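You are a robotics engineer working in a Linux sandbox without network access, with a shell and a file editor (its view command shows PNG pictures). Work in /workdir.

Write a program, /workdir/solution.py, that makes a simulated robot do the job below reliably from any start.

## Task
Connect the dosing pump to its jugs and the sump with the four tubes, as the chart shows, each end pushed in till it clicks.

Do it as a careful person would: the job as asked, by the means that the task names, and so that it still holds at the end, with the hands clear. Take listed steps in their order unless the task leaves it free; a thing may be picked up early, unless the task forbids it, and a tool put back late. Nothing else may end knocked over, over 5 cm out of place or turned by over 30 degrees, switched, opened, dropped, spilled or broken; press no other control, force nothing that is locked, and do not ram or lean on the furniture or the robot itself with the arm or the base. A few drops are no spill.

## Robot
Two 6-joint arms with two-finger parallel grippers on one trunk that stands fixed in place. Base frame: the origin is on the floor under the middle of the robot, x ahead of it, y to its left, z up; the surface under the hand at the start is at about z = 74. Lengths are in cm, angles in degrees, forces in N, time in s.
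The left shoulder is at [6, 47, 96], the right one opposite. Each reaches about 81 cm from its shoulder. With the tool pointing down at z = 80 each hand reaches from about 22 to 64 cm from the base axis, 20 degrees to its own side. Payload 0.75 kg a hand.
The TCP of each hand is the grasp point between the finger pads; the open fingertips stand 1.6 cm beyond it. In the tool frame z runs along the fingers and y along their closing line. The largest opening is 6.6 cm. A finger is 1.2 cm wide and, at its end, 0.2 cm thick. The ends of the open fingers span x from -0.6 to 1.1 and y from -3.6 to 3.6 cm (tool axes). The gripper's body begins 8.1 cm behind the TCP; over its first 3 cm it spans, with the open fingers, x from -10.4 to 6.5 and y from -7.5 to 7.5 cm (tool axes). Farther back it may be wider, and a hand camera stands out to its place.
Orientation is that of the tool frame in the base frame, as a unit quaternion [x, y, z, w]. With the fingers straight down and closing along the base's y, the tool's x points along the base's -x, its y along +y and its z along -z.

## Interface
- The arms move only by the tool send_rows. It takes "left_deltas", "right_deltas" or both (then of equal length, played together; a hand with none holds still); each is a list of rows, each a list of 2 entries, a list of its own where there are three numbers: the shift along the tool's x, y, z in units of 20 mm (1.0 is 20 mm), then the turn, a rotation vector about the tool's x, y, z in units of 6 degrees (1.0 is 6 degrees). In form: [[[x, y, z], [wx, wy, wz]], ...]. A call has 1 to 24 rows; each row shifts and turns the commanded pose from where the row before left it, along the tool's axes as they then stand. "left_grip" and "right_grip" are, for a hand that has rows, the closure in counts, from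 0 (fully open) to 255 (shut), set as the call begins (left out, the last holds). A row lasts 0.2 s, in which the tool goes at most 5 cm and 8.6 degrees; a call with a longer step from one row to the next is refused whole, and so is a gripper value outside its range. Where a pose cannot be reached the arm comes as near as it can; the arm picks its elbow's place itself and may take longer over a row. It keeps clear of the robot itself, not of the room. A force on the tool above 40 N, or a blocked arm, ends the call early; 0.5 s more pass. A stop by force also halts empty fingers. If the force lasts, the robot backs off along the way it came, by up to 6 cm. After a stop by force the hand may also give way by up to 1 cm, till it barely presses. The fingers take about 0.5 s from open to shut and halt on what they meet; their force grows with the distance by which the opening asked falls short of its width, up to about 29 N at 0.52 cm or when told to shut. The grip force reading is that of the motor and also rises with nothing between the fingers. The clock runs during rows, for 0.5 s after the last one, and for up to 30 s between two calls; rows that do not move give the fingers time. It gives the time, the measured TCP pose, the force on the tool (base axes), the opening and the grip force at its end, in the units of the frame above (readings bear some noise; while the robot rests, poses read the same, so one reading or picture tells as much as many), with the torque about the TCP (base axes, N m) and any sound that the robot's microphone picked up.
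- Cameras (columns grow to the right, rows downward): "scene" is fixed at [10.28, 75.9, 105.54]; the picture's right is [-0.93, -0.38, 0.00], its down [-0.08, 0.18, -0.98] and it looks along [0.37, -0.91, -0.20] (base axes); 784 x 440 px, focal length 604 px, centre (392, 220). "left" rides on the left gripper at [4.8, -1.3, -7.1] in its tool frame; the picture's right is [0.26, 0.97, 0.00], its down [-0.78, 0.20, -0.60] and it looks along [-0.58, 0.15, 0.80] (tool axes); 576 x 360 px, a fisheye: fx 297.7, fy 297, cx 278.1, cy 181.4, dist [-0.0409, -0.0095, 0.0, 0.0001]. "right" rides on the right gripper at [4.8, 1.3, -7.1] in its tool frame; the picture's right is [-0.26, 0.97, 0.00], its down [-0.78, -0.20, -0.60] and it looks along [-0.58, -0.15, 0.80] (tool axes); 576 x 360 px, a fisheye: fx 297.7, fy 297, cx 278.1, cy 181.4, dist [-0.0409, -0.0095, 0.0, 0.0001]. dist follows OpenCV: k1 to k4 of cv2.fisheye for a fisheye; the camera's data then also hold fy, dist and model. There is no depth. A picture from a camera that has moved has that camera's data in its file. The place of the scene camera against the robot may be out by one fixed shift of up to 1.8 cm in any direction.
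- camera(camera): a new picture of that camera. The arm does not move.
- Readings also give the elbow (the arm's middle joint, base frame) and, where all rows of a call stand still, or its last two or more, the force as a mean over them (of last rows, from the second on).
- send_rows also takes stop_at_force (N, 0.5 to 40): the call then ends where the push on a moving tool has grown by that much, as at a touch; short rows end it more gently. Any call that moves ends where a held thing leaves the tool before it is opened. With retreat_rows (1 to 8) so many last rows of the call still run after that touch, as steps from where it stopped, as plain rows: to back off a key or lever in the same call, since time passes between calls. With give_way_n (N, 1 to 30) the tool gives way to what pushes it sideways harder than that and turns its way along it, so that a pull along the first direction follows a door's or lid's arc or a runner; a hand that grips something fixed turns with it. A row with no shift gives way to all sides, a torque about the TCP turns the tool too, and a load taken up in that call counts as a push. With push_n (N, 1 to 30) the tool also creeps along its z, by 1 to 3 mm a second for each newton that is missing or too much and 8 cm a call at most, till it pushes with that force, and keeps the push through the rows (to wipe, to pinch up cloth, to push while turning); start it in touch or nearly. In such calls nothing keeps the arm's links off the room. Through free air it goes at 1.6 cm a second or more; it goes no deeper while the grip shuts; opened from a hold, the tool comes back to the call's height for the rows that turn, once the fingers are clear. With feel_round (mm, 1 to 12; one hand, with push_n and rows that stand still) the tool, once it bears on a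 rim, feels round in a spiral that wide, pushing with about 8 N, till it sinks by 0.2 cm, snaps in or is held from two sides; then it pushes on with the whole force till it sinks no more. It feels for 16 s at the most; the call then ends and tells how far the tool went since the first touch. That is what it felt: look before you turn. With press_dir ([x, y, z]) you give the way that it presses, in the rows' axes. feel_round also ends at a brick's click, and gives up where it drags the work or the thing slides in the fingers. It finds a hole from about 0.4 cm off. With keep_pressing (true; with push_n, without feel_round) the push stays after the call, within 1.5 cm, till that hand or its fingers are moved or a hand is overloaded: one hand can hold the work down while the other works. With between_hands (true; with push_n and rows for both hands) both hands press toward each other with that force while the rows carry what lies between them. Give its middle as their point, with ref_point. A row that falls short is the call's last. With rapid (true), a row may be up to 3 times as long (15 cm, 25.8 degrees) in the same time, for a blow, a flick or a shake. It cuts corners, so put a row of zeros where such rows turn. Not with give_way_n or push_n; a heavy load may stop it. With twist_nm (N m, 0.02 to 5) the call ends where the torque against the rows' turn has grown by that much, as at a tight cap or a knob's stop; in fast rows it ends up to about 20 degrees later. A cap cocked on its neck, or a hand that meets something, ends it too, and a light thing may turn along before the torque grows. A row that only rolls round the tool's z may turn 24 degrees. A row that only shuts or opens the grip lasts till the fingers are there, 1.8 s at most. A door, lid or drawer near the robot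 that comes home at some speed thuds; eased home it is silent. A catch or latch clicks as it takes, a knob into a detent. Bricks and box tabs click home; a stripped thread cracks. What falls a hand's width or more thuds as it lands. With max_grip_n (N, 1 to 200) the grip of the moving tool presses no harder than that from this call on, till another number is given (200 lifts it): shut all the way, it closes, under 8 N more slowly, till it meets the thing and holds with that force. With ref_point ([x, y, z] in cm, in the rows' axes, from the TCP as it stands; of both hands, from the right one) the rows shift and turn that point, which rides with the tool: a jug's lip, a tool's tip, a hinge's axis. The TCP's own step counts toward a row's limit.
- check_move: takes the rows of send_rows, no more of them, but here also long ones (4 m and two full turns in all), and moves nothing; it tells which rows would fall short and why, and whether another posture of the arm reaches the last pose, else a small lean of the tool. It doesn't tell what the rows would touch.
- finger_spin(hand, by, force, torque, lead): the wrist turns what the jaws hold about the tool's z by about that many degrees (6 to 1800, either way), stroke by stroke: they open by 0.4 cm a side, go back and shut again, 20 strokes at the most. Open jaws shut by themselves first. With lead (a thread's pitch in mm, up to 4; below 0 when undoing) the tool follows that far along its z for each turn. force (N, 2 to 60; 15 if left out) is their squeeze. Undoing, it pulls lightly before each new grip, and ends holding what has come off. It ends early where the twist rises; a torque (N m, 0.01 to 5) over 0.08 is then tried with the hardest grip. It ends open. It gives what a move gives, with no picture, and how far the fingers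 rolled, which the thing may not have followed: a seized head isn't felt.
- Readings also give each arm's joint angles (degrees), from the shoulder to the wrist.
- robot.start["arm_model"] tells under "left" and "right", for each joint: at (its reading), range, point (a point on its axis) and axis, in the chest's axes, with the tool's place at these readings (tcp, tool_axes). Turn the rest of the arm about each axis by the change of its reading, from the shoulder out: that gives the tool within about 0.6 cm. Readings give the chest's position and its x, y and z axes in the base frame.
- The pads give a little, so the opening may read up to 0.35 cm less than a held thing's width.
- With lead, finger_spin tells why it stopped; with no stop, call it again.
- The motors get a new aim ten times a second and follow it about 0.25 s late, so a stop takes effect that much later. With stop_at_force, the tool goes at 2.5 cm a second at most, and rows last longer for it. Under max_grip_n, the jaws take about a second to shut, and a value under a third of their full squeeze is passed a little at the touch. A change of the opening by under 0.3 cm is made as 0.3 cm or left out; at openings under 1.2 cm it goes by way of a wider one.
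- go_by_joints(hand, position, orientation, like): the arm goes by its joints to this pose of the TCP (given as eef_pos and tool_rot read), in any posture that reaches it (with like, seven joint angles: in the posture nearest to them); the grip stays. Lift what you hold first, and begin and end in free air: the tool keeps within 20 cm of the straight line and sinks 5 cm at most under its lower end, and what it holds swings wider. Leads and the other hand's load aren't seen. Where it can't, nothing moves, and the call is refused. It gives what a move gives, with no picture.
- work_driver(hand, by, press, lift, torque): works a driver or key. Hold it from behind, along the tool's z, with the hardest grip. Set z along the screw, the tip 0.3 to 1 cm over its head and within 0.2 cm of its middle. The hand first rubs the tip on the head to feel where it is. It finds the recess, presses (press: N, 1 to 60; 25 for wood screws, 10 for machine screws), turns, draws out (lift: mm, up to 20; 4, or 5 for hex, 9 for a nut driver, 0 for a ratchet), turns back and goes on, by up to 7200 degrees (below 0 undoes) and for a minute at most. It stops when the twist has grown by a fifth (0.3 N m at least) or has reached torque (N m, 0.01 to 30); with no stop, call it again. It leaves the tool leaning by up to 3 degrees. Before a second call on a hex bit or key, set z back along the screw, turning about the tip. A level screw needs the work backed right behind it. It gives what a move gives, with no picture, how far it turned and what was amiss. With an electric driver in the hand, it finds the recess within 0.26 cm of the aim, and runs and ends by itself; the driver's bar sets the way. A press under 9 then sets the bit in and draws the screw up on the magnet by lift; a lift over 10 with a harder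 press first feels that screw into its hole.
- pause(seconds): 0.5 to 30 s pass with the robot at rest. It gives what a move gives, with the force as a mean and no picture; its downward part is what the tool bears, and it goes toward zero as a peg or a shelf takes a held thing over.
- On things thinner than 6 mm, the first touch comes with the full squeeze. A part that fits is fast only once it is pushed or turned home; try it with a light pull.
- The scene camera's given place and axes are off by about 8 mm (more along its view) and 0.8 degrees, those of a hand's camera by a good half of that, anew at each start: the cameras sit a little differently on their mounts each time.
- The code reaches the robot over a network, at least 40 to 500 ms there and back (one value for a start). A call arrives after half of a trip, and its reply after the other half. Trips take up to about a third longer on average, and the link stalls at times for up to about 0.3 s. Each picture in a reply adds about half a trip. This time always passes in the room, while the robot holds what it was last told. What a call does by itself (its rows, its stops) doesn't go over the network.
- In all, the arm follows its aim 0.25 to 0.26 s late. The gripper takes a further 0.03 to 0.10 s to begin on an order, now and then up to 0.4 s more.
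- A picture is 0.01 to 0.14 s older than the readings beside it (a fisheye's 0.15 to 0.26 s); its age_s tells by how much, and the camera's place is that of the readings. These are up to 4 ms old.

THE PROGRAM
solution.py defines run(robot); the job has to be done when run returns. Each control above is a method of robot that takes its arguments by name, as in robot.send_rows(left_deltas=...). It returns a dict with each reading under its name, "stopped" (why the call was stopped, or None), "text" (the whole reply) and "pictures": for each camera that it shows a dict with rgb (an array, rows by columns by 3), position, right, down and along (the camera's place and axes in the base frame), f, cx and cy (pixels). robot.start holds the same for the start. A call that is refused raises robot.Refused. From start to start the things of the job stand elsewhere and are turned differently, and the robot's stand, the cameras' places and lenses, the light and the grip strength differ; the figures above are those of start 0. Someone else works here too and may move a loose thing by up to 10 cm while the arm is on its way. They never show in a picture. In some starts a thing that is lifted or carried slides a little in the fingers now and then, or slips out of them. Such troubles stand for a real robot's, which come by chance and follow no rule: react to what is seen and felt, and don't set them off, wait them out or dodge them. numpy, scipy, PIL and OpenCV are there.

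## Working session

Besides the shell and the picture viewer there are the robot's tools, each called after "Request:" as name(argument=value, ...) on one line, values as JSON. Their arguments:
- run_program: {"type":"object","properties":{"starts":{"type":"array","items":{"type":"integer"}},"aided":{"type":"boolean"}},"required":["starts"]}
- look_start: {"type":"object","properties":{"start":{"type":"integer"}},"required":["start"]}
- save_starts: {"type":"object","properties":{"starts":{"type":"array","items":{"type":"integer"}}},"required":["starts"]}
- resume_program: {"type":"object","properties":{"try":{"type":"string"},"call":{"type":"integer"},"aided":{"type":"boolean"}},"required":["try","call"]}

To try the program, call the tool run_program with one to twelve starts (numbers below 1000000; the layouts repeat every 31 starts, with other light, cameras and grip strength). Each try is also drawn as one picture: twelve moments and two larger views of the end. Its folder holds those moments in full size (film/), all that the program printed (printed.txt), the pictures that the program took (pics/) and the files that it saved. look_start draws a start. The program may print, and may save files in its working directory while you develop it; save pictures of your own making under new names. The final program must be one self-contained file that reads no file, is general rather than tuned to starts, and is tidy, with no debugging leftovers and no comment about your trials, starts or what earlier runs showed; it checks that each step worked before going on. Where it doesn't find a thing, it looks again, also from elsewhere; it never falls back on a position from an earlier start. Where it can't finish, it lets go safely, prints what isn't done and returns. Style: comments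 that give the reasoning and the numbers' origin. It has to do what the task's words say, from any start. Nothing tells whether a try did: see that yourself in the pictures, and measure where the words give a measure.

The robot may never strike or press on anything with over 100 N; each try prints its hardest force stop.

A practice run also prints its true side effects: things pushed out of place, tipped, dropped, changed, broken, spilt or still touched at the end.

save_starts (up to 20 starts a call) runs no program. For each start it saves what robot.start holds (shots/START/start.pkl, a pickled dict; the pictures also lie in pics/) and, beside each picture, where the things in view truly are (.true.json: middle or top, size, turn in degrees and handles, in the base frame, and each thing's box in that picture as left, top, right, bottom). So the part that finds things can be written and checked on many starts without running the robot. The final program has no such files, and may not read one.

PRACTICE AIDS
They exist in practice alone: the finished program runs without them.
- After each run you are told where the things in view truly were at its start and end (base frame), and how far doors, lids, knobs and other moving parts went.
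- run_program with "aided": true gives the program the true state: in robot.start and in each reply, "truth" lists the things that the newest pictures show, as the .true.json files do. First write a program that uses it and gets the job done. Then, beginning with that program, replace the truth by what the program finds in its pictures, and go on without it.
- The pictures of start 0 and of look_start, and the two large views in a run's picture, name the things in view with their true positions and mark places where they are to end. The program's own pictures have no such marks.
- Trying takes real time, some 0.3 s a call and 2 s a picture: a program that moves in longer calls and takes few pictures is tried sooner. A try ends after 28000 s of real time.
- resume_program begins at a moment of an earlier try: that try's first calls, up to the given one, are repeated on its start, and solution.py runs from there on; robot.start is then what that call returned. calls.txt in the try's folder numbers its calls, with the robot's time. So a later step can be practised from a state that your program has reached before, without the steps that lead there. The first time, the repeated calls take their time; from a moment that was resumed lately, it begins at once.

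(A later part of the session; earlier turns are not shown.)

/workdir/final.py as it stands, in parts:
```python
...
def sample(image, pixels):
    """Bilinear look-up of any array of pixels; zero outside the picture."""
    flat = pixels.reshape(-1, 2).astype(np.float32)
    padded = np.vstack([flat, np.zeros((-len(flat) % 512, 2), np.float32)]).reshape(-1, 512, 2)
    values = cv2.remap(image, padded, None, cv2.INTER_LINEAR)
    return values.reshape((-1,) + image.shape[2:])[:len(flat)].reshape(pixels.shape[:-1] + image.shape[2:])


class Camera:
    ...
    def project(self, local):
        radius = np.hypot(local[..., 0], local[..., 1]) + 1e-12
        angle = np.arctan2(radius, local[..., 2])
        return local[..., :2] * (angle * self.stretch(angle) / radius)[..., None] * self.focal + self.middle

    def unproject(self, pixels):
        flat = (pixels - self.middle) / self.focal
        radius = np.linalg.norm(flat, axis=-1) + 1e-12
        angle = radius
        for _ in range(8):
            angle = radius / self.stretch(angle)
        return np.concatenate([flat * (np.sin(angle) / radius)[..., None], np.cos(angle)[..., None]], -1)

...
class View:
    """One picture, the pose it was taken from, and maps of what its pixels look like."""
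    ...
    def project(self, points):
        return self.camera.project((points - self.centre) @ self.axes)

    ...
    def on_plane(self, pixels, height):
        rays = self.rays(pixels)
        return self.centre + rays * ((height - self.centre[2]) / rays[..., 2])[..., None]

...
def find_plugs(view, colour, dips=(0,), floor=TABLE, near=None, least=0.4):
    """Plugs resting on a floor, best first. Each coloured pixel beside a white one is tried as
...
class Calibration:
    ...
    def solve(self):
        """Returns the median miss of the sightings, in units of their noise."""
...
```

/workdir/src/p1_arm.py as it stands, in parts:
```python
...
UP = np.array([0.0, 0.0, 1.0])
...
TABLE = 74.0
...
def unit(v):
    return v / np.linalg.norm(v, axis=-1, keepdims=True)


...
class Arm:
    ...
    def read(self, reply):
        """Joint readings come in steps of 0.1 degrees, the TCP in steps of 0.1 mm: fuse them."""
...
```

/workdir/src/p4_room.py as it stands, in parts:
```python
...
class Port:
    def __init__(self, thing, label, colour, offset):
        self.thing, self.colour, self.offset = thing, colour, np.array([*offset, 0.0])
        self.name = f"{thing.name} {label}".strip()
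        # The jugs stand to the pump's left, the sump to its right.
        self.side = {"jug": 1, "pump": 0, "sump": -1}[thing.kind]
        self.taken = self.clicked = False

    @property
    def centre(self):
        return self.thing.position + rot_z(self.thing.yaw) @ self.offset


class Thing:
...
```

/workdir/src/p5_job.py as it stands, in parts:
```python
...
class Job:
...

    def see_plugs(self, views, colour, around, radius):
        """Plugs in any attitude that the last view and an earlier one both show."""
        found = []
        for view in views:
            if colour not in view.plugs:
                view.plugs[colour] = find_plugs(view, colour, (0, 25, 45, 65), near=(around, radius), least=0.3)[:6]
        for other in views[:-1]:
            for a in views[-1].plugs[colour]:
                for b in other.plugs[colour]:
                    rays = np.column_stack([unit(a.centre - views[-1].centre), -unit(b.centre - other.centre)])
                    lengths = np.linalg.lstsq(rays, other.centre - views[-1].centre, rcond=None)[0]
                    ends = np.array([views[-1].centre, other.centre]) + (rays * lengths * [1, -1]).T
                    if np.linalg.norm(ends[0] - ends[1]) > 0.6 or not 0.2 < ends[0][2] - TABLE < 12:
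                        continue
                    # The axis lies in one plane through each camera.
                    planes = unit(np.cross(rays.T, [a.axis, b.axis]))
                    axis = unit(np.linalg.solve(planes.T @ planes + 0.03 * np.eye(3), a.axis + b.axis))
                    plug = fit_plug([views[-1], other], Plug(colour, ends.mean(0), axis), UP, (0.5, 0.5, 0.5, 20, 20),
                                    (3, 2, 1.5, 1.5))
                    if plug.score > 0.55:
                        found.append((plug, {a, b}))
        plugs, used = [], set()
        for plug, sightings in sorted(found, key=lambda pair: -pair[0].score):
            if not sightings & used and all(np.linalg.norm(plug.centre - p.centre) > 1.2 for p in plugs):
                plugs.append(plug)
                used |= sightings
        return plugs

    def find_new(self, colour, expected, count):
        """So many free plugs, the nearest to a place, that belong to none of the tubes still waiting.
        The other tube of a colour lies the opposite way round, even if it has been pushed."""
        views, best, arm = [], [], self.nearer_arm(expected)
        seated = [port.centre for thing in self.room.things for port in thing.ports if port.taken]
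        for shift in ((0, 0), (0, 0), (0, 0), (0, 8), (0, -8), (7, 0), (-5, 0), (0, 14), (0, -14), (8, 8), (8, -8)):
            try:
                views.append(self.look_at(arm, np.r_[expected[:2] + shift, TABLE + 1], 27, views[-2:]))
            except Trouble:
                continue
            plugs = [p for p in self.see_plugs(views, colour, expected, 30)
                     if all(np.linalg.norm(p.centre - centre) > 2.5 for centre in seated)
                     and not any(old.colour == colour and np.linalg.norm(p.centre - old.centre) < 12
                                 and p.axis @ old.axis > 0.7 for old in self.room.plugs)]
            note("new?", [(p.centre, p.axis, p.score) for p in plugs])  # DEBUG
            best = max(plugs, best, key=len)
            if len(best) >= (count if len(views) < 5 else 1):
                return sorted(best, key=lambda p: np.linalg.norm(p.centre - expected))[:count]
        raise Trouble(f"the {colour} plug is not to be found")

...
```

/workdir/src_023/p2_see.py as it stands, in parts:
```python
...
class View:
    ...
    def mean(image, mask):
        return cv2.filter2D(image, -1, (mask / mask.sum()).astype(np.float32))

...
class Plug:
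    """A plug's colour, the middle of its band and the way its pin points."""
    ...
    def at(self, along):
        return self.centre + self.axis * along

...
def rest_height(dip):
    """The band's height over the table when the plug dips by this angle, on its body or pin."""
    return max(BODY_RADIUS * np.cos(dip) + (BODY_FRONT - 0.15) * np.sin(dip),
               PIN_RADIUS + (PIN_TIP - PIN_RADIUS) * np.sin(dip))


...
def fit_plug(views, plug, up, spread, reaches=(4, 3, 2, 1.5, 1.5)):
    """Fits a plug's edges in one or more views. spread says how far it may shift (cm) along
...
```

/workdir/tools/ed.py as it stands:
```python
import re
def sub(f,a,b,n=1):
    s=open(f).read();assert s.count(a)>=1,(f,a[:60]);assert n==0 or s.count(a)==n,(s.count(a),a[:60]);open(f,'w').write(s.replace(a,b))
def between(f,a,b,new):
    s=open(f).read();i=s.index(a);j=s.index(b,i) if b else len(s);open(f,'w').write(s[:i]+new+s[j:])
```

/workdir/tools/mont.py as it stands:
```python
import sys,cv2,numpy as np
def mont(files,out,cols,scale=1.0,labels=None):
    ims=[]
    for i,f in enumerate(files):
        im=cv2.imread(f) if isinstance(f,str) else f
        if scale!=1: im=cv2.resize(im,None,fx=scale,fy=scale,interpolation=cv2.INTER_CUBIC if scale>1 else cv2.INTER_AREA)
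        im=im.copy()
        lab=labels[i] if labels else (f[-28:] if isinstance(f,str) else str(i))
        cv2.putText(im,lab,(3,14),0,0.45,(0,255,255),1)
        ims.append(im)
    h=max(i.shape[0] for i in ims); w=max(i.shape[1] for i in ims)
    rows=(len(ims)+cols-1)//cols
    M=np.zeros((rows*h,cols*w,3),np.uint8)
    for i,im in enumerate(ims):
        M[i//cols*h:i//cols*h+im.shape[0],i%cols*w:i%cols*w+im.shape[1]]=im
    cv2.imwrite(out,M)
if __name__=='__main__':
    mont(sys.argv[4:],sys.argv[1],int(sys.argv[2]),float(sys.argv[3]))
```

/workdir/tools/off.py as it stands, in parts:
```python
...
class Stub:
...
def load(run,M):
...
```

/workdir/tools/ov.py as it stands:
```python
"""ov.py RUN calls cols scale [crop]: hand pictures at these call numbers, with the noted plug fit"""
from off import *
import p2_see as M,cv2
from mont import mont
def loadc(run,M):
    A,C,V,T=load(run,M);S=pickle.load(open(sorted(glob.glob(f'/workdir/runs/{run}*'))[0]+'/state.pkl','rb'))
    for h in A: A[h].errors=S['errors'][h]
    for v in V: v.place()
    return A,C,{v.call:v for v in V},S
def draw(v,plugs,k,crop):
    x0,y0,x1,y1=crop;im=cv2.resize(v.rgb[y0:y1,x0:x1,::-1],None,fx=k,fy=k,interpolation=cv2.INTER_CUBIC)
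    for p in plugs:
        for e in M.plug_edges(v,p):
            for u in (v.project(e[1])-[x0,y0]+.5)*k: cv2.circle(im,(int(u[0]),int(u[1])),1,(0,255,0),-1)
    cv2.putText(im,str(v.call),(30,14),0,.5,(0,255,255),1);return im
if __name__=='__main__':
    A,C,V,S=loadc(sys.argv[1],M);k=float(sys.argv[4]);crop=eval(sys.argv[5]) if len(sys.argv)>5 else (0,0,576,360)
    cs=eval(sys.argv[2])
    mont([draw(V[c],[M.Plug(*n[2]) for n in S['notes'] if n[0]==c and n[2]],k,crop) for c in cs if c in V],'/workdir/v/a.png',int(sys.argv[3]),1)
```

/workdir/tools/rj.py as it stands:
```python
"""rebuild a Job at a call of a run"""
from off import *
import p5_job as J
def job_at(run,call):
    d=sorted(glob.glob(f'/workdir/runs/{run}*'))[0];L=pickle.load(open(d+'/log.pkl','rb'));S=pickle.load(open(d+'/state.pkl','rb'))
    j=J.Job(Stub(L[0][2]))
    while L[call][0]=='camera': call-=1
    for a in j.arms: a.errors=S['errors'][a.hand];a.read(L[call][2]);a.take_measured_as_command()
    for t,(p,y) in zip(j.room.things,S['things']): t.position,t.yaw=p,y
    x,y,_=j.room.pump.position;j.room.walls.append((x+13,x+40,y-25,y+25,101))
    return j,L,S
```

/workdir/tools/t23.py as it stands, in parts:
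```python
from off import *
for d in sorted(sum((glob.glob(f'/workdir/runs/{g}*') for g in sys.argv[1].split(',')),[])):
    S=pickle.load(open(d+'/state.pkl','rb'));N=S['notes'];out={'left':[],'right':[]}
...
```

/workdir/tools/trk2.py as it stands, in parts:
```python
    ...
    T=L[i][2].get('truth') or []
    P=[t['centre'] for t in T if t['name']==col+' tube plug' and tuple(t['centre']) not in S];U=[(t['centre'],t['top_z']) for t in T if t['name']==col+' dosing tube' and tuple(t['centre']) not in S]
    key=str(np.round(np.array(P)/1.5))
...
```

View /workdir/v/a.png

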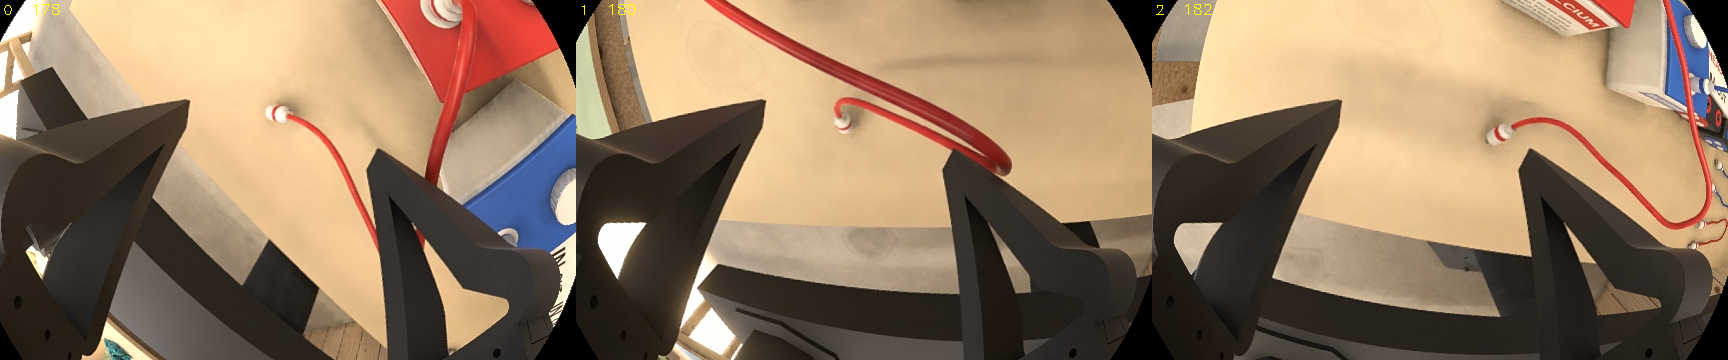

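```bash
cd /workdir && sed -n 175,365p src/p2_see.py
```

```text
        state += step
    return centre + state[:3], np.mean((weights > 0.5) & (abs(misses - rows @ step) < 0.6))


def find_rings(view, low=(33, -56), high=(72, 50)):
    """All rings between two corners, as (colour, on a jug, centre). The picture is flattened
    onto a plane between the heights of the ports and matched against a ring."""
    scale, height = 8, (PUMP_TOP + JUG_TOP) / 2
    x, y = np.meshgrid(*(np.arange(a, b, 1 / scale) for a, b in zip(low, high)), indexing="ij")
    plane = np.stack([x, y, np.full_like(x, height)], -1)
    pixels = view.project(plane).astype(np.float32)
    # Seen flatter than 20 degrees or from over 45 cm, a ring is only a few pixels thick.
    distance = np.linalg.norm(plane - view.centre, axis=-1)
    usable = (view.centre[2] - height > 0.34 * distance) & (distance < 45)
    radius = np.hypot(*np.mgrid[-12:13, -12:13]) / scale
    disc, ring = radius <= 1.5, (radius >= RING_INNER) & (radius <= RING_OUTER)
    around, core = disc & (radius > 1.27), (radius > 0.7) & (radius < 1.0)

    def mean(image, mask):
        return cv2.filter2D(image, -1, (mask / mask.sum()).astype(np.float32))

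    light = cv2.remap(view.image.max(2), pixels, None, cv2.INTER_LINEAR)
    pale = cv2.remap(view.pale, pixels, None, cv2.INTER_LINEAR)
    looks_right = {True: mean(pale, core) > 1.3 * np.maximum(mean(pale, around), mean(pale, radius < 0.45)),
                   False: mean(light, around) < 1.1 * mean(light, core)}
    found = []
    for colour in COLOURS:
        tint = cv2.remap(np.maximum(view.tint[colour], 0), pixels, None, cv2.INTER_LINEAR)
        deviation = np.sqrt(np.maximum(mean(tint ** 2, disc) - mean(tint, disc) ** 2, 0) + 9)
        for on_jug in (True, False):
            pattern = ~ring & (radius > 0.4) if on_jug else ring
            pattern = cv2.GaussianBlur(pattern.astype(np.float32), (0, 0), 1.1)
            pattern = (pattern - pattern[disc].mean()) * disc / pattern[disc].std() / disc.sum()
            score = cv2.filter2D(tint, -1, pattern) / deviation * usable * looks_right[on_jug]
            for i, j in zip(*np.nonzero((score > 0.55) & (score >= cv2.dilate(score, np.ones((13, 13)))))):
                centre, share = fit_ring([view], colour, on_jug, plane[i, j], (3, 3, 3))
                if share > 0.6:
                    found.append((colour, on_jug, centre))
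    return found


# ---------------------------------------------------------------------------------------
# Plugs: a metal pin, a white body with a coloured band, a white tail and the tube
# ---------------------------------------------------------------------------------------

# Places along the plug's axis from the middle of its band, and radii, measured in close-ups.
PIN_TIP, BODY_FRONT, BAND_HALF, SHOULDER_AT, TAIL_END = 2.63, 1.72, 0.3, -0.65, -1.49
BODY_RADIUS, TAIL_RADIUS, PIN_RADIUS = 0.75, 0.4, 0.26


class Plug:
    """A plug's colour, the middle of its band and the way its pin points."""

    def __init__(self, colour, centre, axis, score=1.0):
        self.colour, self.centre, self.axis, self.score = colour, centre, axis, score

    def at(self, along):
        return self.centre + self.axis * along

    def moved(self, position, axes):
        return Plug(self.colour, position + axes @ self.centre, axes @ self.axis, self.score)


def rest_height(dip):
    """The band's height over the table when the plug dips by this angle, on its body or pin."""
    return max(BODY_RADIUS * np.cos(dip) + (BODY_FRONT - 0.15) * np.sin(dip),
               PIN_RADIUS + (PIN_TIP - PIN_RADIUS) * np.sin(dip))


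def find_plugs(view, colour, dips=(0,), floor=TABLE, near=None, least=0.4):
    """Plugs resting on a floor, best first. Each coloured pixel beside a white one is tried as
    the band, with every heading and dip (degrees), against the look of a plug."""
    coloured = view.coloured[colour]
    rows, columns = np.nonzero((coloured > 0.35) & (cv2.dilate(view.white, np.ones((15, 15))) > 0.6))
    pixels = np.column_stack([columns, rows]).astype(float)
    pixels = pixels[view.rays(pixels)[:, 2] < -0.4]
    spots = view.on_plane(pixels, floor + 1.4)
    keep = (spots[:, 0] > 15) & (spots[:, 0] < 75) & (abs(spots[:, 1]) < 60)
    if near is not None:
        keep &= np.linalg.norm((spots - near[0])[:, :2], axis=1) < near[1]
    if not keep.any():
        return []
    pixels = pixels[keep][np.unique(np.round(spots[keep, :2] / 0.17), axis=0, return_index=True)[1]]

    def patch(places, angles, radius):
        return [(s, radius * np.sin(np.radians(a)), radius * np.cos(np.radians(a)) - BODY_RADIUS)
                for s in places for a in angles]

    parts = [patch([0], [-45, -20, 0, 20, 45], 0.75), patch([0.7, 1.05, 1.4], [-40, 0, 40], 0.75),
             patch([-0.5], [-25, 0, 25], 0.68) + patch([-1.05], [0], 0.35), patch([-1.9, -2.3], [0], 0.2),
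             patch([0, 0.6, 1.2], [-90, 90], 1.15)]
    ends, template = np.cumsum([len(part) for part in parts])[:-1], np.concatenate(parts)
    looks = np.dstack([coloured, view.white]).astype(np.float32)
    best = [(0.0, None, None)] * len(pixels)
    for dip in np.radians(dips):
        height = floor + rest_height(dip)
        spots = view.on_plane(pixels, height + 0.6)
        toward, slopes = unit(view.centre - spots), view.slopes(spots)
        for angle in range(0, 360, 10):
            axis = heading(angle) * np.cos(dip) - UP * np.sin(dip)
            facing = unit(toward - np.outer(toward @ axis, axis))
            frame = slopes @ np.stack([np.broadcast_to(axis, facing.shape), np.cross(axis, facing), facing], -1)
            seen = sample(looks, pixels[:, None] + template @ frame.transpose(0, 2, 1))
            band, body, tail, tube, beside = (part.mean(1) for part in np.split(seen, ends, 1))
            score = (band[:, 0] * body[:, 1] ** 1.5 * (0.25 + 0.75 * tail[:, 1]) * (1 - tail[:, 0])
                     * (0.4 + 0.6 * tube[:, 0]) * (1 - 0.8 * beside.sum(1).clip(0, 1)))
            for i in np.nonzero(score > least)[0]:
                if score[i] > best[i][0]:
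                    ray = spots[i] - BODY_RADIUS * facing[i] - view.centre
                    best[i] = score[i], view.centre + ray * (height - view.centre[2]) / ray[2], axis
    plugs = []
    for score, centre, axis in sorted((b for b in best if b[0]), key=lambda b: -b[0]):
        if all(np.linalg.norm(view.project(centre) - view.project(p.centre))
               > 1.2 * view.camera.focal[0] / np.linalg.norm(centre - view.centre) for p in plugs):
            plugs.append(Plug(colour, centre, axis, score))
    return plugs


def plug_edges(view, plug):
    """The plug's edges as a view sees them: for each kind the map that falls across them,
    their points, tangents and outward directions."""
    axis, toward = plug.axis, view.centre - plug.centre
    level = toward - (toward @ axis) * axis
    facing = unit(level)
    side = np.cross(axis, facing)

    def arcs(along, radius, span, count, sense):
        angles = np.radians(np.linspace(-span, span, count))[:, None]
        return (plug.at(along) + radius * (facing * np.cos(angles) + side * np.sin(angles)),
                side * np.cos(angles) - facing * np.sin(angles), np.tile(axis * sense, (count, 1)))

    def flanks(first, last, radius, count):
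        cosine = radius / np.linalg.norm(level)
        sense = np.repeat([1, -1], count)[:, None]
        along = np.tile(np.linspace(first, last, count), 2)[:, None]
        return (plug.at(along) + radius * (facing * cosine + side * sense * np.sqrt(1 - cosine ** 2)),
                np.tile(axis, (2 * count, 1)), side * sense)

    ball = plug.at(PIN_TIP - PIN_RADIUS)
    sight = unit(view.centre - ball)
    ahead = unit(axis - (axis @ sight) * sight)
    angles = np.radians([-40, -20, 0, 20, 40])[:, None]
    rim = ahead * np.cos(angles) + np.cross(sight, ahead) * np.sin(angles)
    tint = view.tint[plug.colour]
    return [(tint, *arcs(BAND_HALF, BODY_RADIUS, 60, 11, 1)),
            (tint, *arcs(-BAND_HALF, BODY_RADIUS, 60, 11, -1)),
            (tint, *flanks(-0.15, 0.15, BODY_RADIUS, 3)),
            (view.pale, *flanks(0.45, 1.45, BODY_RADIUS, 9)),
            (tint, *arcs(TAIL_END, TAIL_RADIUS, 22, 4, 1)),
            (view.image, *flanks(-1.35, -1.0, TAIL_RADIUS, 4)),
            (view.image, *flanks(2.05, 2.4, PIN_RADIUS, 4)),
            (view.image, ball + PIN_RADIUS * rim, np.cross(sight, rim), rim)]


def fit_plug(views, plug, up, spread, reaches=(4, 3, 2, 1.5, 1.5)):
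    """Fits a plug's edges in one or more views. spread says how far it may shift (cm) along
    its axis, sideways and along `up`, and swing (degrees) sideways and along `up`. The score
    of the result is the share of edge points that agree."""
    sideways = unit(np.cross(up, plug.axis))
    frame = np.column_stack([plug.axis, sideways, np.cross(plug.axis, sideways)])
    prior = np.diag(1 / np.r_[spread[:3], np.radians(spread[3:]), 0.3, 0.3])
    # The unknowns: shift, swing, and how many pixels blur widens the band and the body by.
    state = np.zeros(7)

    def fitted():
        return Plug(plug.colour, plug.centre + frame @ state[:3], unit(frame @ np.r_[1, state[3:5]]))

    for reach in reaches:
        rows, misses, weights, now = [], [], [], fitted()
        for view in views:
            for kind, (image, points, tangents, outward) in enumerate(plug_edges(view, now)):
                normals, slopes = view.normals(points, tangents, outward)
                offset, steepness = find_edges(image, view.project(points), normals, reach)
                shift = np.einsum("ni,nij->nj", normals, slopes)
                swing = np.cross(points - now.centre, shift) @ np.column_stack([frame[:, 2], -frame[:, 1]])
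                blur = np.tile([image is view.tint[plug.colour], image is view.pale], (len(points), 1))
                rows.append(np.column_stack([shift @ frame, swing, blur]))
                misses.append(offset - blur @ state[5:])
                weights.append(ramp(steepness, 2, 8))
        rows, misses, weights = map(np.concatenate, (rows, misses, weights))
        step = robust_step(rows, misses, weights / 0.7 ** 2, prior, -prior @ state, 0.35 * reach)
        state += step
    result = fitted()
    result.score = np.mean((weights > 0.5) & (abs(misses - rows @ step) < 0.9))
    return result
```

```bash
cd /workdir/tools && cat > t24.py <<'E'
from ov import *
import p1_arm as K
A,C,V,S=loadc(sys.argv[1],M);calls=eval(sys.argv[2]);col=sys.argv[3];true=np.array(eval(sys.argv[4]))
ims=[]
for c in calls:
    v=V[c];P=M.find_plugs(v,col,(0,25,45,65),near=(true,30),least=0.2)[:6]
    print(c,v.centre,'sight',K.unit(true-v.centre),'true px',v.project(true))
    for p in P: print('   ',p.centre,p.axis,'%.2f'%p.score,v.project(p.at(.6)))
    u=v.project(true).astype(int);ims.append(draw(v,P[:1],8,(u[0]-25,u[1]-25,u[0]+25,u[1]+25)))
mont(ims,'/workdir/v/a.png',4,1)
E
python t24.py 025_start101 176,178,180,182 red 37.9,31,75.7
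```

```text
176 [ 34.8   32.19 102.13] sight [ 0.12 -0.04 -0.99] true px [279.66 109.22]
    [38.26 30.68 76.41] [-0.42  0.07 -0.91] 0.82 [280.32 112.65]
178 [50.27 30.74 98.82] sight [-0.47  0.01 -0.88] true px [271.45 112.71]
    [38.74 30.38 75.94] [-0.61  0.35 -0.71] 0.44 [278.89 112.43]
    [54.82 29.5  76.41] [-0.4   0.14 -0.91] 0.40 [436.2    6.23]
180 [44.64 19.68 98.77] sight [-0.25  0.43 -0.87] true px [266.04 124.19]
182 [ 39.81  40.83 101.93] sight [-0.07 -0.35 -0.93] true px [349.48 137.19]
    [38.5  31.15 76.41] [-0.42  0.07 -0.91] 0.76 [349.17 133.39]
```

View /workdir/v/a.png

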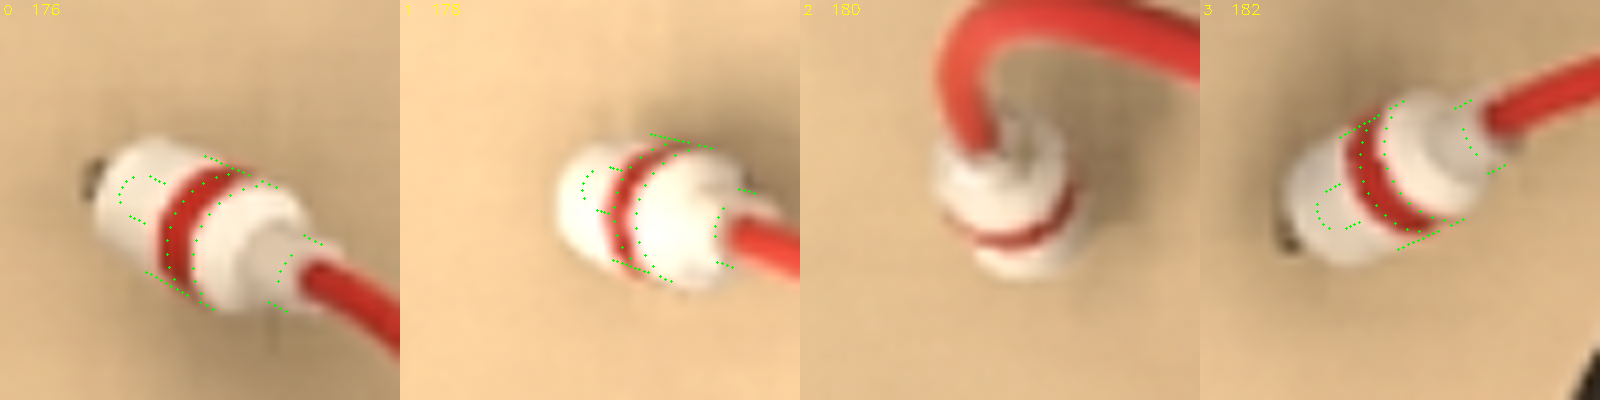

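```bash
cd /workdir && cp -r src src_025 && cd tools && cat > t25.py <<'E'
"""replay every find_new of the runs with the current see_plugs"""
from ov import *
import p5_job as J
from rj import job_at
from multiprocessing import Pool
def one(d):
    run=d.split('/')[-1];A,C,V,S=loadc(run,J);j,L,S=job_at(run,0);N=S['notes'];out=[]
    groups=[];
    for i,n in enumerate(N):
        if n[1][0]=='new?':
            if i and N[i-1][1][0]=='new?': groups[-1].append(n)
            else: groups.append([n])
    for g in groups:
        way=[n for n in N if n[1][0]=='way' and n[0]<g[0][0]][-1][1]
        col='red' if any(k in way[1] for k in('calcium',' A')) else 'blue'
        views=[];s='%s %d %s:'%(run.split('start')[1],g[0][0],col)
        for n in g:
            v=V[n[0]];views.append(v);c=v.on_plane(np.array([278.,125.]),75)
            T=[np.array(t['centre']) for t in v.truth if t['name']==col+' tube plug']
            if len(views)==1: around=c;continue
            P=j.see_plugs(views,col,around,30)
            def f(c,ax,sc):
                e=min((c+.6*ax-t for t in T),key=np.linalg.norm) if T else np.ones(3)*9
                return '%s%.2f/z%.2f/d%.0f/s%.2f'%('BAD' if np.linalg.norm(e)>.7 else '',np.linalg.norm(e[:2]),e[2],-np.degrees(np.arcsin(ax[2])),sc)
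            P=[p for p in P if p.centre[2]<83]
            s+=' ['+' '.join(f(p.centre,p.axis,p.score) for p in P)+(' | '+' '.join(f(*p) for p in n[1][1]) if len(sys.argv)>2 else '')+']'
        out.append(s.replace('0.','.'))
    return out
if __name__=='__main__':
    D=sorted(sum((glob.glob(f'/workdir/runs/{g}*') for g in sys.argv[1].split(',')),[]))
    with Pool(8) as p:
        for o in p.imap(one,D): print('\n'.join(o))
E
nproc; time python t25.py 024,025 > /tmp/old.txt; cat /tmp/old.txt | cut -c1-200
```

```text
2
Still running in the background as job /tmp/bash_jobs.1000/92cdf85d39b0 (pid 6762).
```

```bash
free -g; ps aux | grep t25 | head; cat /tmp/old.txt | head; du -sh /workdir/runs/025_start99/log.pkl; df -h /workdir | tail -1
```

```text
               total        used        free      shared  buff/cache   available
Mem:               3           3           0           0           0           0
Swap:              0           0           0
agent     6931  0.0  0.0   4320  2656 ?        S    23:38   0:00 grep t25
63M	/workdir/runs/025_start99/log.pkl
/dev/vda        252G  4.9G   77G   6% /
```

```bash
kill -- -$(cat /tmp/bash_jobs.1000/92cdf85d39b0/pid); cd /workdir/tools && cat > mkds.py <<'E'
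"""extract the find_new views of runs into v/ds/RUN.pkl"""
from off import *
import os
os.makedirs('/workdir/v/ds',exist_ok=True)
for d in sorted(sum((glob.glob(f'/workdir/runs/{g}*') for g in sys.argv[1].split(',')),[])):
    run=d.split('/')[-1];L=pickle.load(open(d+'/log.pkl','rb'));S=pickle.load(open(d+'/state.pkl','rb'));N=S['notes'];groups=[]
    for i,n in enumerate(N):
        if n[1][0]=='new?':
            if i and N[i-1][1][0]=='new?': groups[-1].append(n)
            else: groups.append([n])
    G=[]
    for g in groups:
        way=[n for n in N if n[1][0]=='way' and n[0]<g[0][0]][-1][1]
        col='red' if any(k in way[1] for k in('calcium',' A')) else 'blue';W=[]
        for n in g:
            c=n[0];k=c
            while L[k][0]=='camera': k-=1
            h=L[c][1]['camera'];W.append((c,h,{a:b for a,b in L[k][2].items() if a not in('pictures','truth')},L[c][2]['pictures'][h]['rgb'],L[c][2].get('truth')))
        G.append((col,W))
    first={}
    for i,(n,k,r) in enumerate(L):
        if n=='camera' and k['camera'] not in first:
            j=i
            while L[j][0]=='camera': j-=1
            first[k['camera']]=({a:b for a,b in L[j][2].items() if a not in('pictures','truth')},r['pictures'][k['camera']]['rgb'])
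    pickle.dump((L[0][2],S['errors'],first,G),open(f'/workdir/v/ds/{run}.pkl','wb'))
E
time python mkds.py 024,025
cat > t25.py <<'E'
"""replay every find_new of the runs with the current see_plugs"""
from off import *
import p5_job as J
for f in sorted(sum((glob.glob(f'/workdir/v/ds/{g}*') for g in sys.argv[1].split(',')),[])):
    start,err,first,G=pickle.load(open(f,'rb'));j=J.Job(Stub(start));A={a.hand:a for a in j.arms}
    for h,(r,rgb) in first.items(): A[h].read(r);J.View(j.cameras[A[h]],rgb);A[h].errors=err[h]
    for col,W in G:
        views=[];s='%s %d %s:'%(f.split('start')[1][:-4],W[0][0],col[0])
        for c,h,r,rgb,truth in W:
            A[h].read(r);v=J.View(j.cameras[A[h]],rgb);views.append(v)
            T=[np.array(t['centre']) for t in truth if t['name']==col+' tube plug']
            if len(views)==1: around=v.on_plane(np.array([278.,125.]),75);continue
            def g(c,ax,sc):
                e=min((c+.6*ax-t for t in T),key=np.linalg.norm) if T else np.ones(3)*9
                return '%s%.1f/z%.1f/d%.0f/s%.2f'%('BAD' if np.linalg.norm(e)>.7 else '',np.linalg.norm(e[:2]),e[2],-np.degrees(np.arcsin(ax[2])),sc)
            P=[p for p in j.see_plugs(views,col,around,30) if p.centre[2]<82]
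            s+=' ['+' '.join(g(p.centre,p.axis,p.score) for p in P)+']'
        print(s.replace('0.','.'),flush=True)
E
time python t25.py 024,025 > /tmp/old.txt; grep -c . /tmp/old.txt; grep -E "BAD|\[\]" /tmp/old.txt | cut -c1-200
```

```text
122
0 359 b: [] [.5/z-.3/d36/s.68]
1 302 b: [BAD.7/z-.2/d-6/s.95 .7/z-.1/d-2/s.93]
1 371 b: [BAD.7/z-.1/d44/s.77]
13 260 r: [] [.7/z-.1/d39/s.82]
13 341 b: [BAD.7/z-.2/d31/s.65]
14 95 r: [] [.6/z.1/d36/s.84]
14 291 r: [] [] [.6/z-.1/d47/s.79]
19 173 r: [] [.3/z-.3/d45/s.73]
100 192 r: [] [.4/z-.1/d53/s.86]
100 276 r: [] [.2/z-.1/d31/s.82]
101 176 r: [] [] [BAD.7/z-1.6/d58/s.59]
101 227 r: [] [] [.1/z.0/d33/s.79]
101 312 b: [] [.0/z-.2/d32/s.87]
102 280 r: [] [.2/z-.1/d32/s.77]
102 385 b: [] [.3/z-.1/d35/s.78]
104 63 b: [] [.4/z-.3/d3/s.87 .3/z-.2/d0/s.86 .5/z-.1/d2/s.72]
104 172 b: [] [BAD.8/z.0/d7/s.77 .3/z-.2/d43/s.60]
104 293 r: [] [.4/z.1/d34/s.85] [.4/z.4/d34/s.82] []
104 509 b: [] [.4/z.1/d35/s.73]
108 256 r: [] [.3/z.0/d33/s.80]
109 342 b: [] [BAD.7/z.2/d33/s.85]
95 262 r: [] [.3/z-.2/d32/s.86]
95 347 b: [] [.3/z-.3/d33/s.81]
96 156 b: [] [.1/z-.1/d11/s.80]
96 293 r: [] [.1/z-.0/d33/s.90]
98 294 b: [] [] [] [.6/z-.0/d34/s.70]
99 361 r: [] [] [.1/z-.2/d33/s.74]
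real	0m2.180s
user	0m1.178s
sys	0m0.394s

real	1m7.115s
user	1m2.662s
sys	0m0.672s
```

```bash
cd /workdir/tools && cat > e1.py <<'E'
from ed import *
f='/workdir/src/p5_job.py'
between(f,'    def see_plugs(','    def find_new(','')
sub(f,'self.see_plugs(views, colour, expected, 30)','see_plugs(views, colour, expected)')
f='/workdir/src/p2_see.py'
s=open(f).read().rstrip('\n')+'''


def settle(view, plug):
    """Refines a plug in one view and slides it along the line of sight till it rests on the table."""
    plug = fit_plug([view], plug, UP, (0.5, 0.5, 0.5, 20, 20), (3, 2, 1.5))
    ray, height = plug.centre - view.centre, TABLE + rest_height(max(0, plug.dip))
    return Plug(plug.colour, view.centre + ray * (height - view.centre[2]) / ray[2], plug.axis)


def triangulate(views, plugs):
    """The plug that two views show as these two, or None if their lines of sight do not meet."""
    eyes = np.array([view.centre for view in views])
    rays = unit(np.array([plug.centre for plug in plugs]) - eyes)
    lengths = np.linalg.lstsq(rays.T * [1, -1], eyes[1] - eyes[0], rcond=None)[0]
    ends = eyes + rays * lengths[:, None]
    if np.linalg.norm(ends[0] - ends[1]) > 0.6 or not 0.2 < ends[0][2] - TABLE < 12:
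        return None
    # The axis lies in one plane through each camera.
    planes = unit(np.cross(rays, [plug.axis for plug in plugs]))
    axis = np.linalg.solve(planes.T @ planes + 0.03 * np.eye(3), plugs[0].axis + plugs[1].axis)
    return Plug(plugs[0].colour, ends.mean(0), unit(axis))


def see_plugs(views, colour, around):
    """Plugs in any attitude, within 30 cm of a place, that the last view and an earlier one agree on."""
    for view in views:
        if colour not in view.plugs:
            view.plugs[colour] = [settle(view, plug) for plug in find_plugs(
                view, colour, (0, 20, 35, 50, 65), near=(around, 30), least=0.3)[:6]]
    found = []
    for other in views[:-1]:
        pair = [views[-1], other]
        ours, theirs = (view.plugs[colour] for view in pair)
        for guess in ours + theirs + [triangulate(pair, (a, b)) for a in ours for b in theirs]:
            if guess is not None:
                plug = fit_plug(pair, guess, UP, (0.6, 0.6, 0.6, 20, 20), (6, 4, 3, 2, 1.5, 1.5))
                hover = plug.centre[2] - TABLE - rest_height(max(0, plug.dip))
                if plug.score > 0.55 and hover > -0.6:
                    found.append((plug.score - 0.1 * min(abs(hover), 2), plug))
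    plugs = []
    for _, plug in sorted(found, key=lambda entry: -entry[0]):
        # Two plugs side by side also seem to meet at a false height, on the same lines of sight.
        if all(unit(plug.centre - view.centre) @ unit(known.centre - view.centre) < 0.999
               for known in plugs for view in views):
            plugs.append(plug)
    return plugs
'''
s=s.replace('''    def moved(self, position, axes):''','''    @property
    def dip(self):
        return np.arcsin(-self.axis[2])

    def moved(self, position, axes):''')
open(f,'w').write(s)
sub('t25.py','j.see_plugs(views,col,around,30)','J.see_plugs(views,col,around)')
sub('t25.py','>.7 else','>1 else')
E
python e1.py; time python t25.py 024,025 > /tmp/new.txt; grep -c . /tmp/new.txt; grep -E "BAD|\[\]" /tmp/new.txt | cut -c1-200; echo; grep -E "^101|^104 172|^98 294" /tmp/new.txt
```

```text
122
14 291 r: [] [.6/z-.1/d44/s.77] [.6/z-.1/d47/s.77]
101 176 r: [] [.2/z-.1/d53/s.58] []
102 280 r: [] [.2/z-.1/d32/s.80]
104 293 r: [.4/z.1/d34/s.87] [.4/z.1/d34/s.92] [.4/z.4/d35/s.82] []
98 294 b: [] [.5/z-.2/d35/s.69] [.5/z-.0/d29/s.58] [.6/z.1/d33/s.82]

101 94 b: [.2/z-.2/d30/s.91]
101 176 r: [] [.2/z-.1/d53/s.58] []
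101 227 r: [.1/z-.1/d32/s.65] [.1/z-.2/d32/s.80] [.1/z-.1/d32/s.85]
101 312 b: [.1/z.0/d31/s.71] [.0/z-.2/d32/s.87]
104 172 b: [.2/z-.6/d30/s.66] [.8/z.1/d7/s.78 .2/z-.2/d32/s.68]
98 294 b: [] [.5/z-.2/d35/s.69] [.5/z-.0/d29/s.58] [.6/z.1/d33/s.82]
real	1m55.843s
user	1m44.773s
sys	0m0.649s
```

```bash
cd /workdir/tools && cat > mksv.py <<'E'
"""extract the survey views of runs into v/sv/RUN.pkl"""
from off import *
import os
os.makedirs('/workdir/v/sv',exist_ok=True)
for d in sorted(sum((glob.glob(f'/workdir/runs/{g}*') for g in sys.argv[1].split(',')),[])):
    run=d.split('/')[-1];L=pickle.load(open(d+'/log.pkl','rb'));S=pickle.load(open(d+'/state.pkl','rb'));W=[]
    for c,(n,k,r) in enumerate(L):
        if n=='camera' and len(W)<22: W.append((c,k['camera'],last,r['pictures'][k['camera']]['rgb'],r.get('truth')))
        elif 'left_eef_pos' in r: last={a:b for a,b in r.items() if a not in('pictures','truth')}
    ys={'left':[],'right':[]}
    for n in S['notes']:
        if n[1][0]=='way': h=n[1][2][1]
        if n[1][0]=='held': ys[h].append(n[1][1][1])
    pickle.dump((L[0][2],S['errors'],W,ys),open(f'/workdir/v/sv/{run}.pkl','wb'))
E
python mksv.py 024,025; cat > t26.py <<'E'
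from off import *
import cv2
from mont import mont
ims=[]
for f in sorted(glob.glob('/workdir/v/sv/*'))[::3]:
    start,err,W,ys=pickle.load(open(f,'rb'))
    for h in('left','right'):
        I=np.array([w[3] for w in W if w[1]==h]);m=np.percentile(I,75,axis=0).astype(np.uint8)
        ims.append(m[60:230,120:450,::-1].copy())
mont(ims,'/workdir/v/a.png',4,1.3)
E
python t26.py
```

```text
(no output)
```

View /workdir/v/a.png

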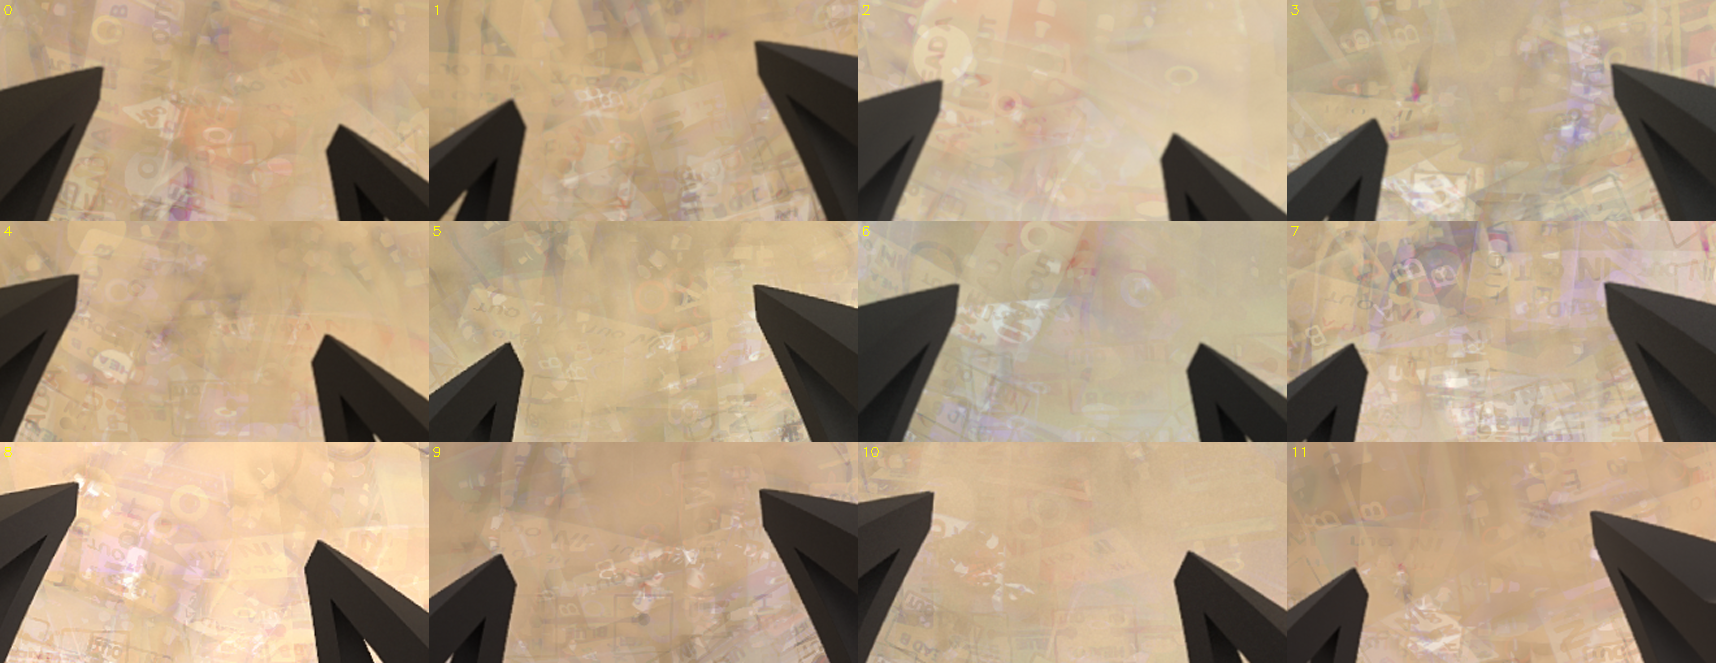

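```bash
cd /workdir/tools && cat > t27.py <<'E'
from off import *
import cv2,p5_job as J
from p1_arm import *
TIP=np.array(eval(sys.argv[1]))
def corners(cam,images):
    light=np.percentile([im.mean(2) for im in images],75,axis=0).astype(np.float32)
    light=cv2.GaussianBlur(light,(0,0),.6)
    grid=np.stack(np.mgrid[-45:45:0.25,-45:45:0.25],-1);out=[]
    for tip in (TIP,TIP*[1,-1,1]):
        pixel,beyond=cam.project((np.array([tip,tip+[0.1,-0.02*tip[1],0.15]])-cam.mount_position)@cam.mount_axes)
        patch=J.sample(light,pixel+grid)
        dark=(pixel+grid)[patch<(np.percentile(patch,3)+np.percentile(patch,80))/2]
        out.append(dark[np.argmax(dark@(beyond-pixel))])
    return np.array(out)
R=[]
for f in sorted(glob.glob('/workdir/v/sv/*')):
    start,err,W,ys=pickle.load(open(f,'rb'));j=J.Job(Stub(start))
    for a in j.arms:
        cam=j.cameras[a];px=corners(cam,[w[3] for w in W if w[1]==a.hand])
        rays=cam.unproject(px)@cam.mount_axes.T
        P=np.eye(3)-rays[:,:,None]*rays[:,None]
        tips=np.array([TIP,TIP*[1,-1,1]])
        c=np.linalg.solve(P.sum(0),np.einsum('nij,nj->i',P,tips));res=np.linalg.norm(P[0]@(tips[0]-c))
        sh=c-cam.mount_position;e=err[a.hand]
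        R.append(np.r_[(sh-e[6:9])*[1,a.side,1],sh*[1,a.side,1]])
        print(f.split('start')[1][:-4].rjust(3),a.hand[0],sh,'diff',sh-e[6:9],'res %.2f'%res,'heldy %.2f'%np.mean(ys[a.hand] or [0]),'rot',np.degrees(e[9:12]))
print(np.mean(R,0),np.std(R,0))
E
python t27.py 0.6,3.4,1.65
```

```text
  0 l [ 0.29 -0.52 -0.36] diff [-0.21  0.02 -0.08] res 0.01 heldy 0.03 rot [-0.35  0.01  0.15]
  0 r [-0.38  0.06 -0.46] diff [-0.14 -0.05 -0.04] res 0.01 heldy 0.02 rot [ 0.26 -0.15 -0.06]
  1 l [-0.48 -0.11 -0.03] diff [-0.21 -0.09 -0.22] res 0.02 heldy -0.00 rot [ 0.46 -0.41 -0.06]
  1 r [-0.16 -0.19  0.18] diff [-0.16 -0.08 -0.15] res 0.00 heldy 0.05 rot [ 0.18 -0.25  0.1 ]
 13 l [-0.26  0.21  0.12] diff [-0.14  0.02 -0.19] res 0.01 heldy 0.01 rot [-0.35  0.08  0.12]
 13 r [-0.68 -0.17  0.13] diff [-0.14 -0.08 -0.18] res 0.01 heldy 0.05 rot [ 0.26 -0.07 -0.03]
 14 l [ 0.69 -0.03 -0.49] diff [-0.2   0.04 -0.05] res 0.00 heldy -0.02 rot [-0.12  0.01 -0.13]
 14 r [ 0.33 -0.03 -0.46] diff [-0.16 -0.05 -0.06] res 0.02 heldy 0.01 rot [ 0.21 -0.04  0.06]
 19 l [-0.12 -0.01 -0.35] diff [-0.19  0.04 -0.17] res 0.00 heldy -0.03 rot [-0.23 -0.21  0.07]
 19 r [-0.84 -0.29  0.36] diff [-0.16  0.02 -0.14] res 0.01 heldy -0.00 rot [ 0.04 -0.08 -0.03]
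  4 l [-0.26 -0.31 -0.75] diff [-0.18 -0.08 -0.09] res 0.02 heldy -0.03 rot [ 0.49 -0.3  -0.01]
  4 r [-0.14  0.01 -0.71] diff [-0.17  0.01  0.01] res 0.00 heldy 0.07 rot [-0.46  0.09 -0.03]
100 l [-0.05  0.28 -0.18] diff [-0.13  0.14 -0.22] res 0.01 heldy -0.06 rot [-0.54 -0.08 -0.08]
100 r [-0.07  0.09 -0.15] diff [-0.12 -0.02 -0.14] res 0.01 heldy 0.03 rot [ 0.13 -0.33 -0.08]
101 l [-0.24 -0.07 -0.23] diff [-0.28 -0.09 -0.14] res 0.05 heldy 0.02 rot [ 0.03 -0.53  0.01]
101 r [ 0.09  0.24 -0.06] diff [-0.17 -0.02 -0.19] res 0.06 heldy 0.05 rot [ 0.01 -0.13  0.04]
102 l [ 0.38 -0.29 -0.37] diff [-0.2  -0.06 -0.24] res 0.00 heldy 0.02 rot [ 0.   -0.46  0.05]
102 r [-0.67  0.18 -0.67] diff [-0.31 -0.04 -0.21] res 0.02 heldy -0.01 rot [ 0.38 -1.1   0.06]
103 l [ 0.1  -0.46 -0.21] diff [-0.1  -0.04 -0.21] res 0.01 heldy 0.06 rot [-0.27 -0.04 -0.06]
103 r [-0.22  0.45  0.25] diff [-0.05  0.03  0.01] res 0.01 heldy -0.04 rot [0.19 0.54 0.01]
104 l [0.15 0.31 0.26] diff [-0.17 -0.1   0.37] res 0.02 heldy 0.05 rot [0.3  0.27 0.03]
104 r [-0.29  0.36  0.47] diff [-0.17 -0.03 -0.06] res 0.01 heldy 0.08 rot [-0.02 -0.03 -0.1 ]
105 l [-0.04  0.18 -0.02] diff [-0.19 -0.03 -0.09] res 0.02 heldy 0.01 rot [-0.09 -0.16  0.1 ]
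105 r [-0.47 -0.46  0.38] diff [-0.16 -0.03 -0.04] res 0.00 heldy 0.03 rot [ 0.07 -0.05 -0.01]
108 l [-0.25  0.31 -0.62] diff [-0.39  0.05 -0.11] res 0.00 heldy -0.02 rot [-0.06 -1.25 -0.08]
108 r [-0.41  0.09  0.28] diff [-0.16  0.04  0.02] res 0.02 heldy 0.02 rot [-0.25  0.01  0.03]
109 l [-0.23  0.12  0.25] diff [-0.21 -0.01  0.03] res 0.00 heldy -0.04 rot [ 0.1  -0.02  0.04]
109 r [0.06 0.18 0.38] diff [-0.17  0.    0.04] res 0.01 heldy 0.07 rot [-0.25 -0.4  -0.08]
 95 l [ 0.16 -0.33 -0.37] diff [-0.19 -0.12 -0.17] res 0.05 heldy 0.01 rot [ 0.6  -0.45 -0.09]
 95 r [-0.27 -0.59 -0.9 ] diff [-0.04 -0.11 -0.16] res 0.02 heldy 0.05 rot [0.4  0.44 0.08]
 96 l [-0.39  0.12  0.07] diff [-0.15 -0.02 -0.14] res 0.02 heldy 0.02 rot [-0.02  0.3  -0.1 ]
 96 r [ 0.25  0.69 -0.28] diff [-0.15 -0.05 -0.17] res 0.02 heldy 0.06 rot [ 0.04 -0.01 -0.02]
 98 l [-0.22 -0.73 -0.13] diff [-0.21 -0.09 -0.08] res 0.00 heldy 0.00 rot [ 0.34 -0.1   0.14]
 98 r [-0.08  0.16 -0.28] diff [-0.26 -0.01 -0.04] res 0.02 heldy 0.03 rot [ 0.12 -0.4  -0.1 ]
 99 l [ 0.03  0.17 -0.54] diff [-0.43 -0.11  0.31] res 0.00 heldy 0.16 rot [-0.45 -0.24  0.04]
 99 r [ 0.31  0.31 -0.97] diff [-0.2  -0.08 -0.17] res 0.00 heldy 0.04 rot [ 0.06 -0.25  0.01]
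[-0.19 -0.   -0.09 -0.12 -0.06 -0.18] [0.07 0.06 0.13 0.32 0.31 0.38]
```

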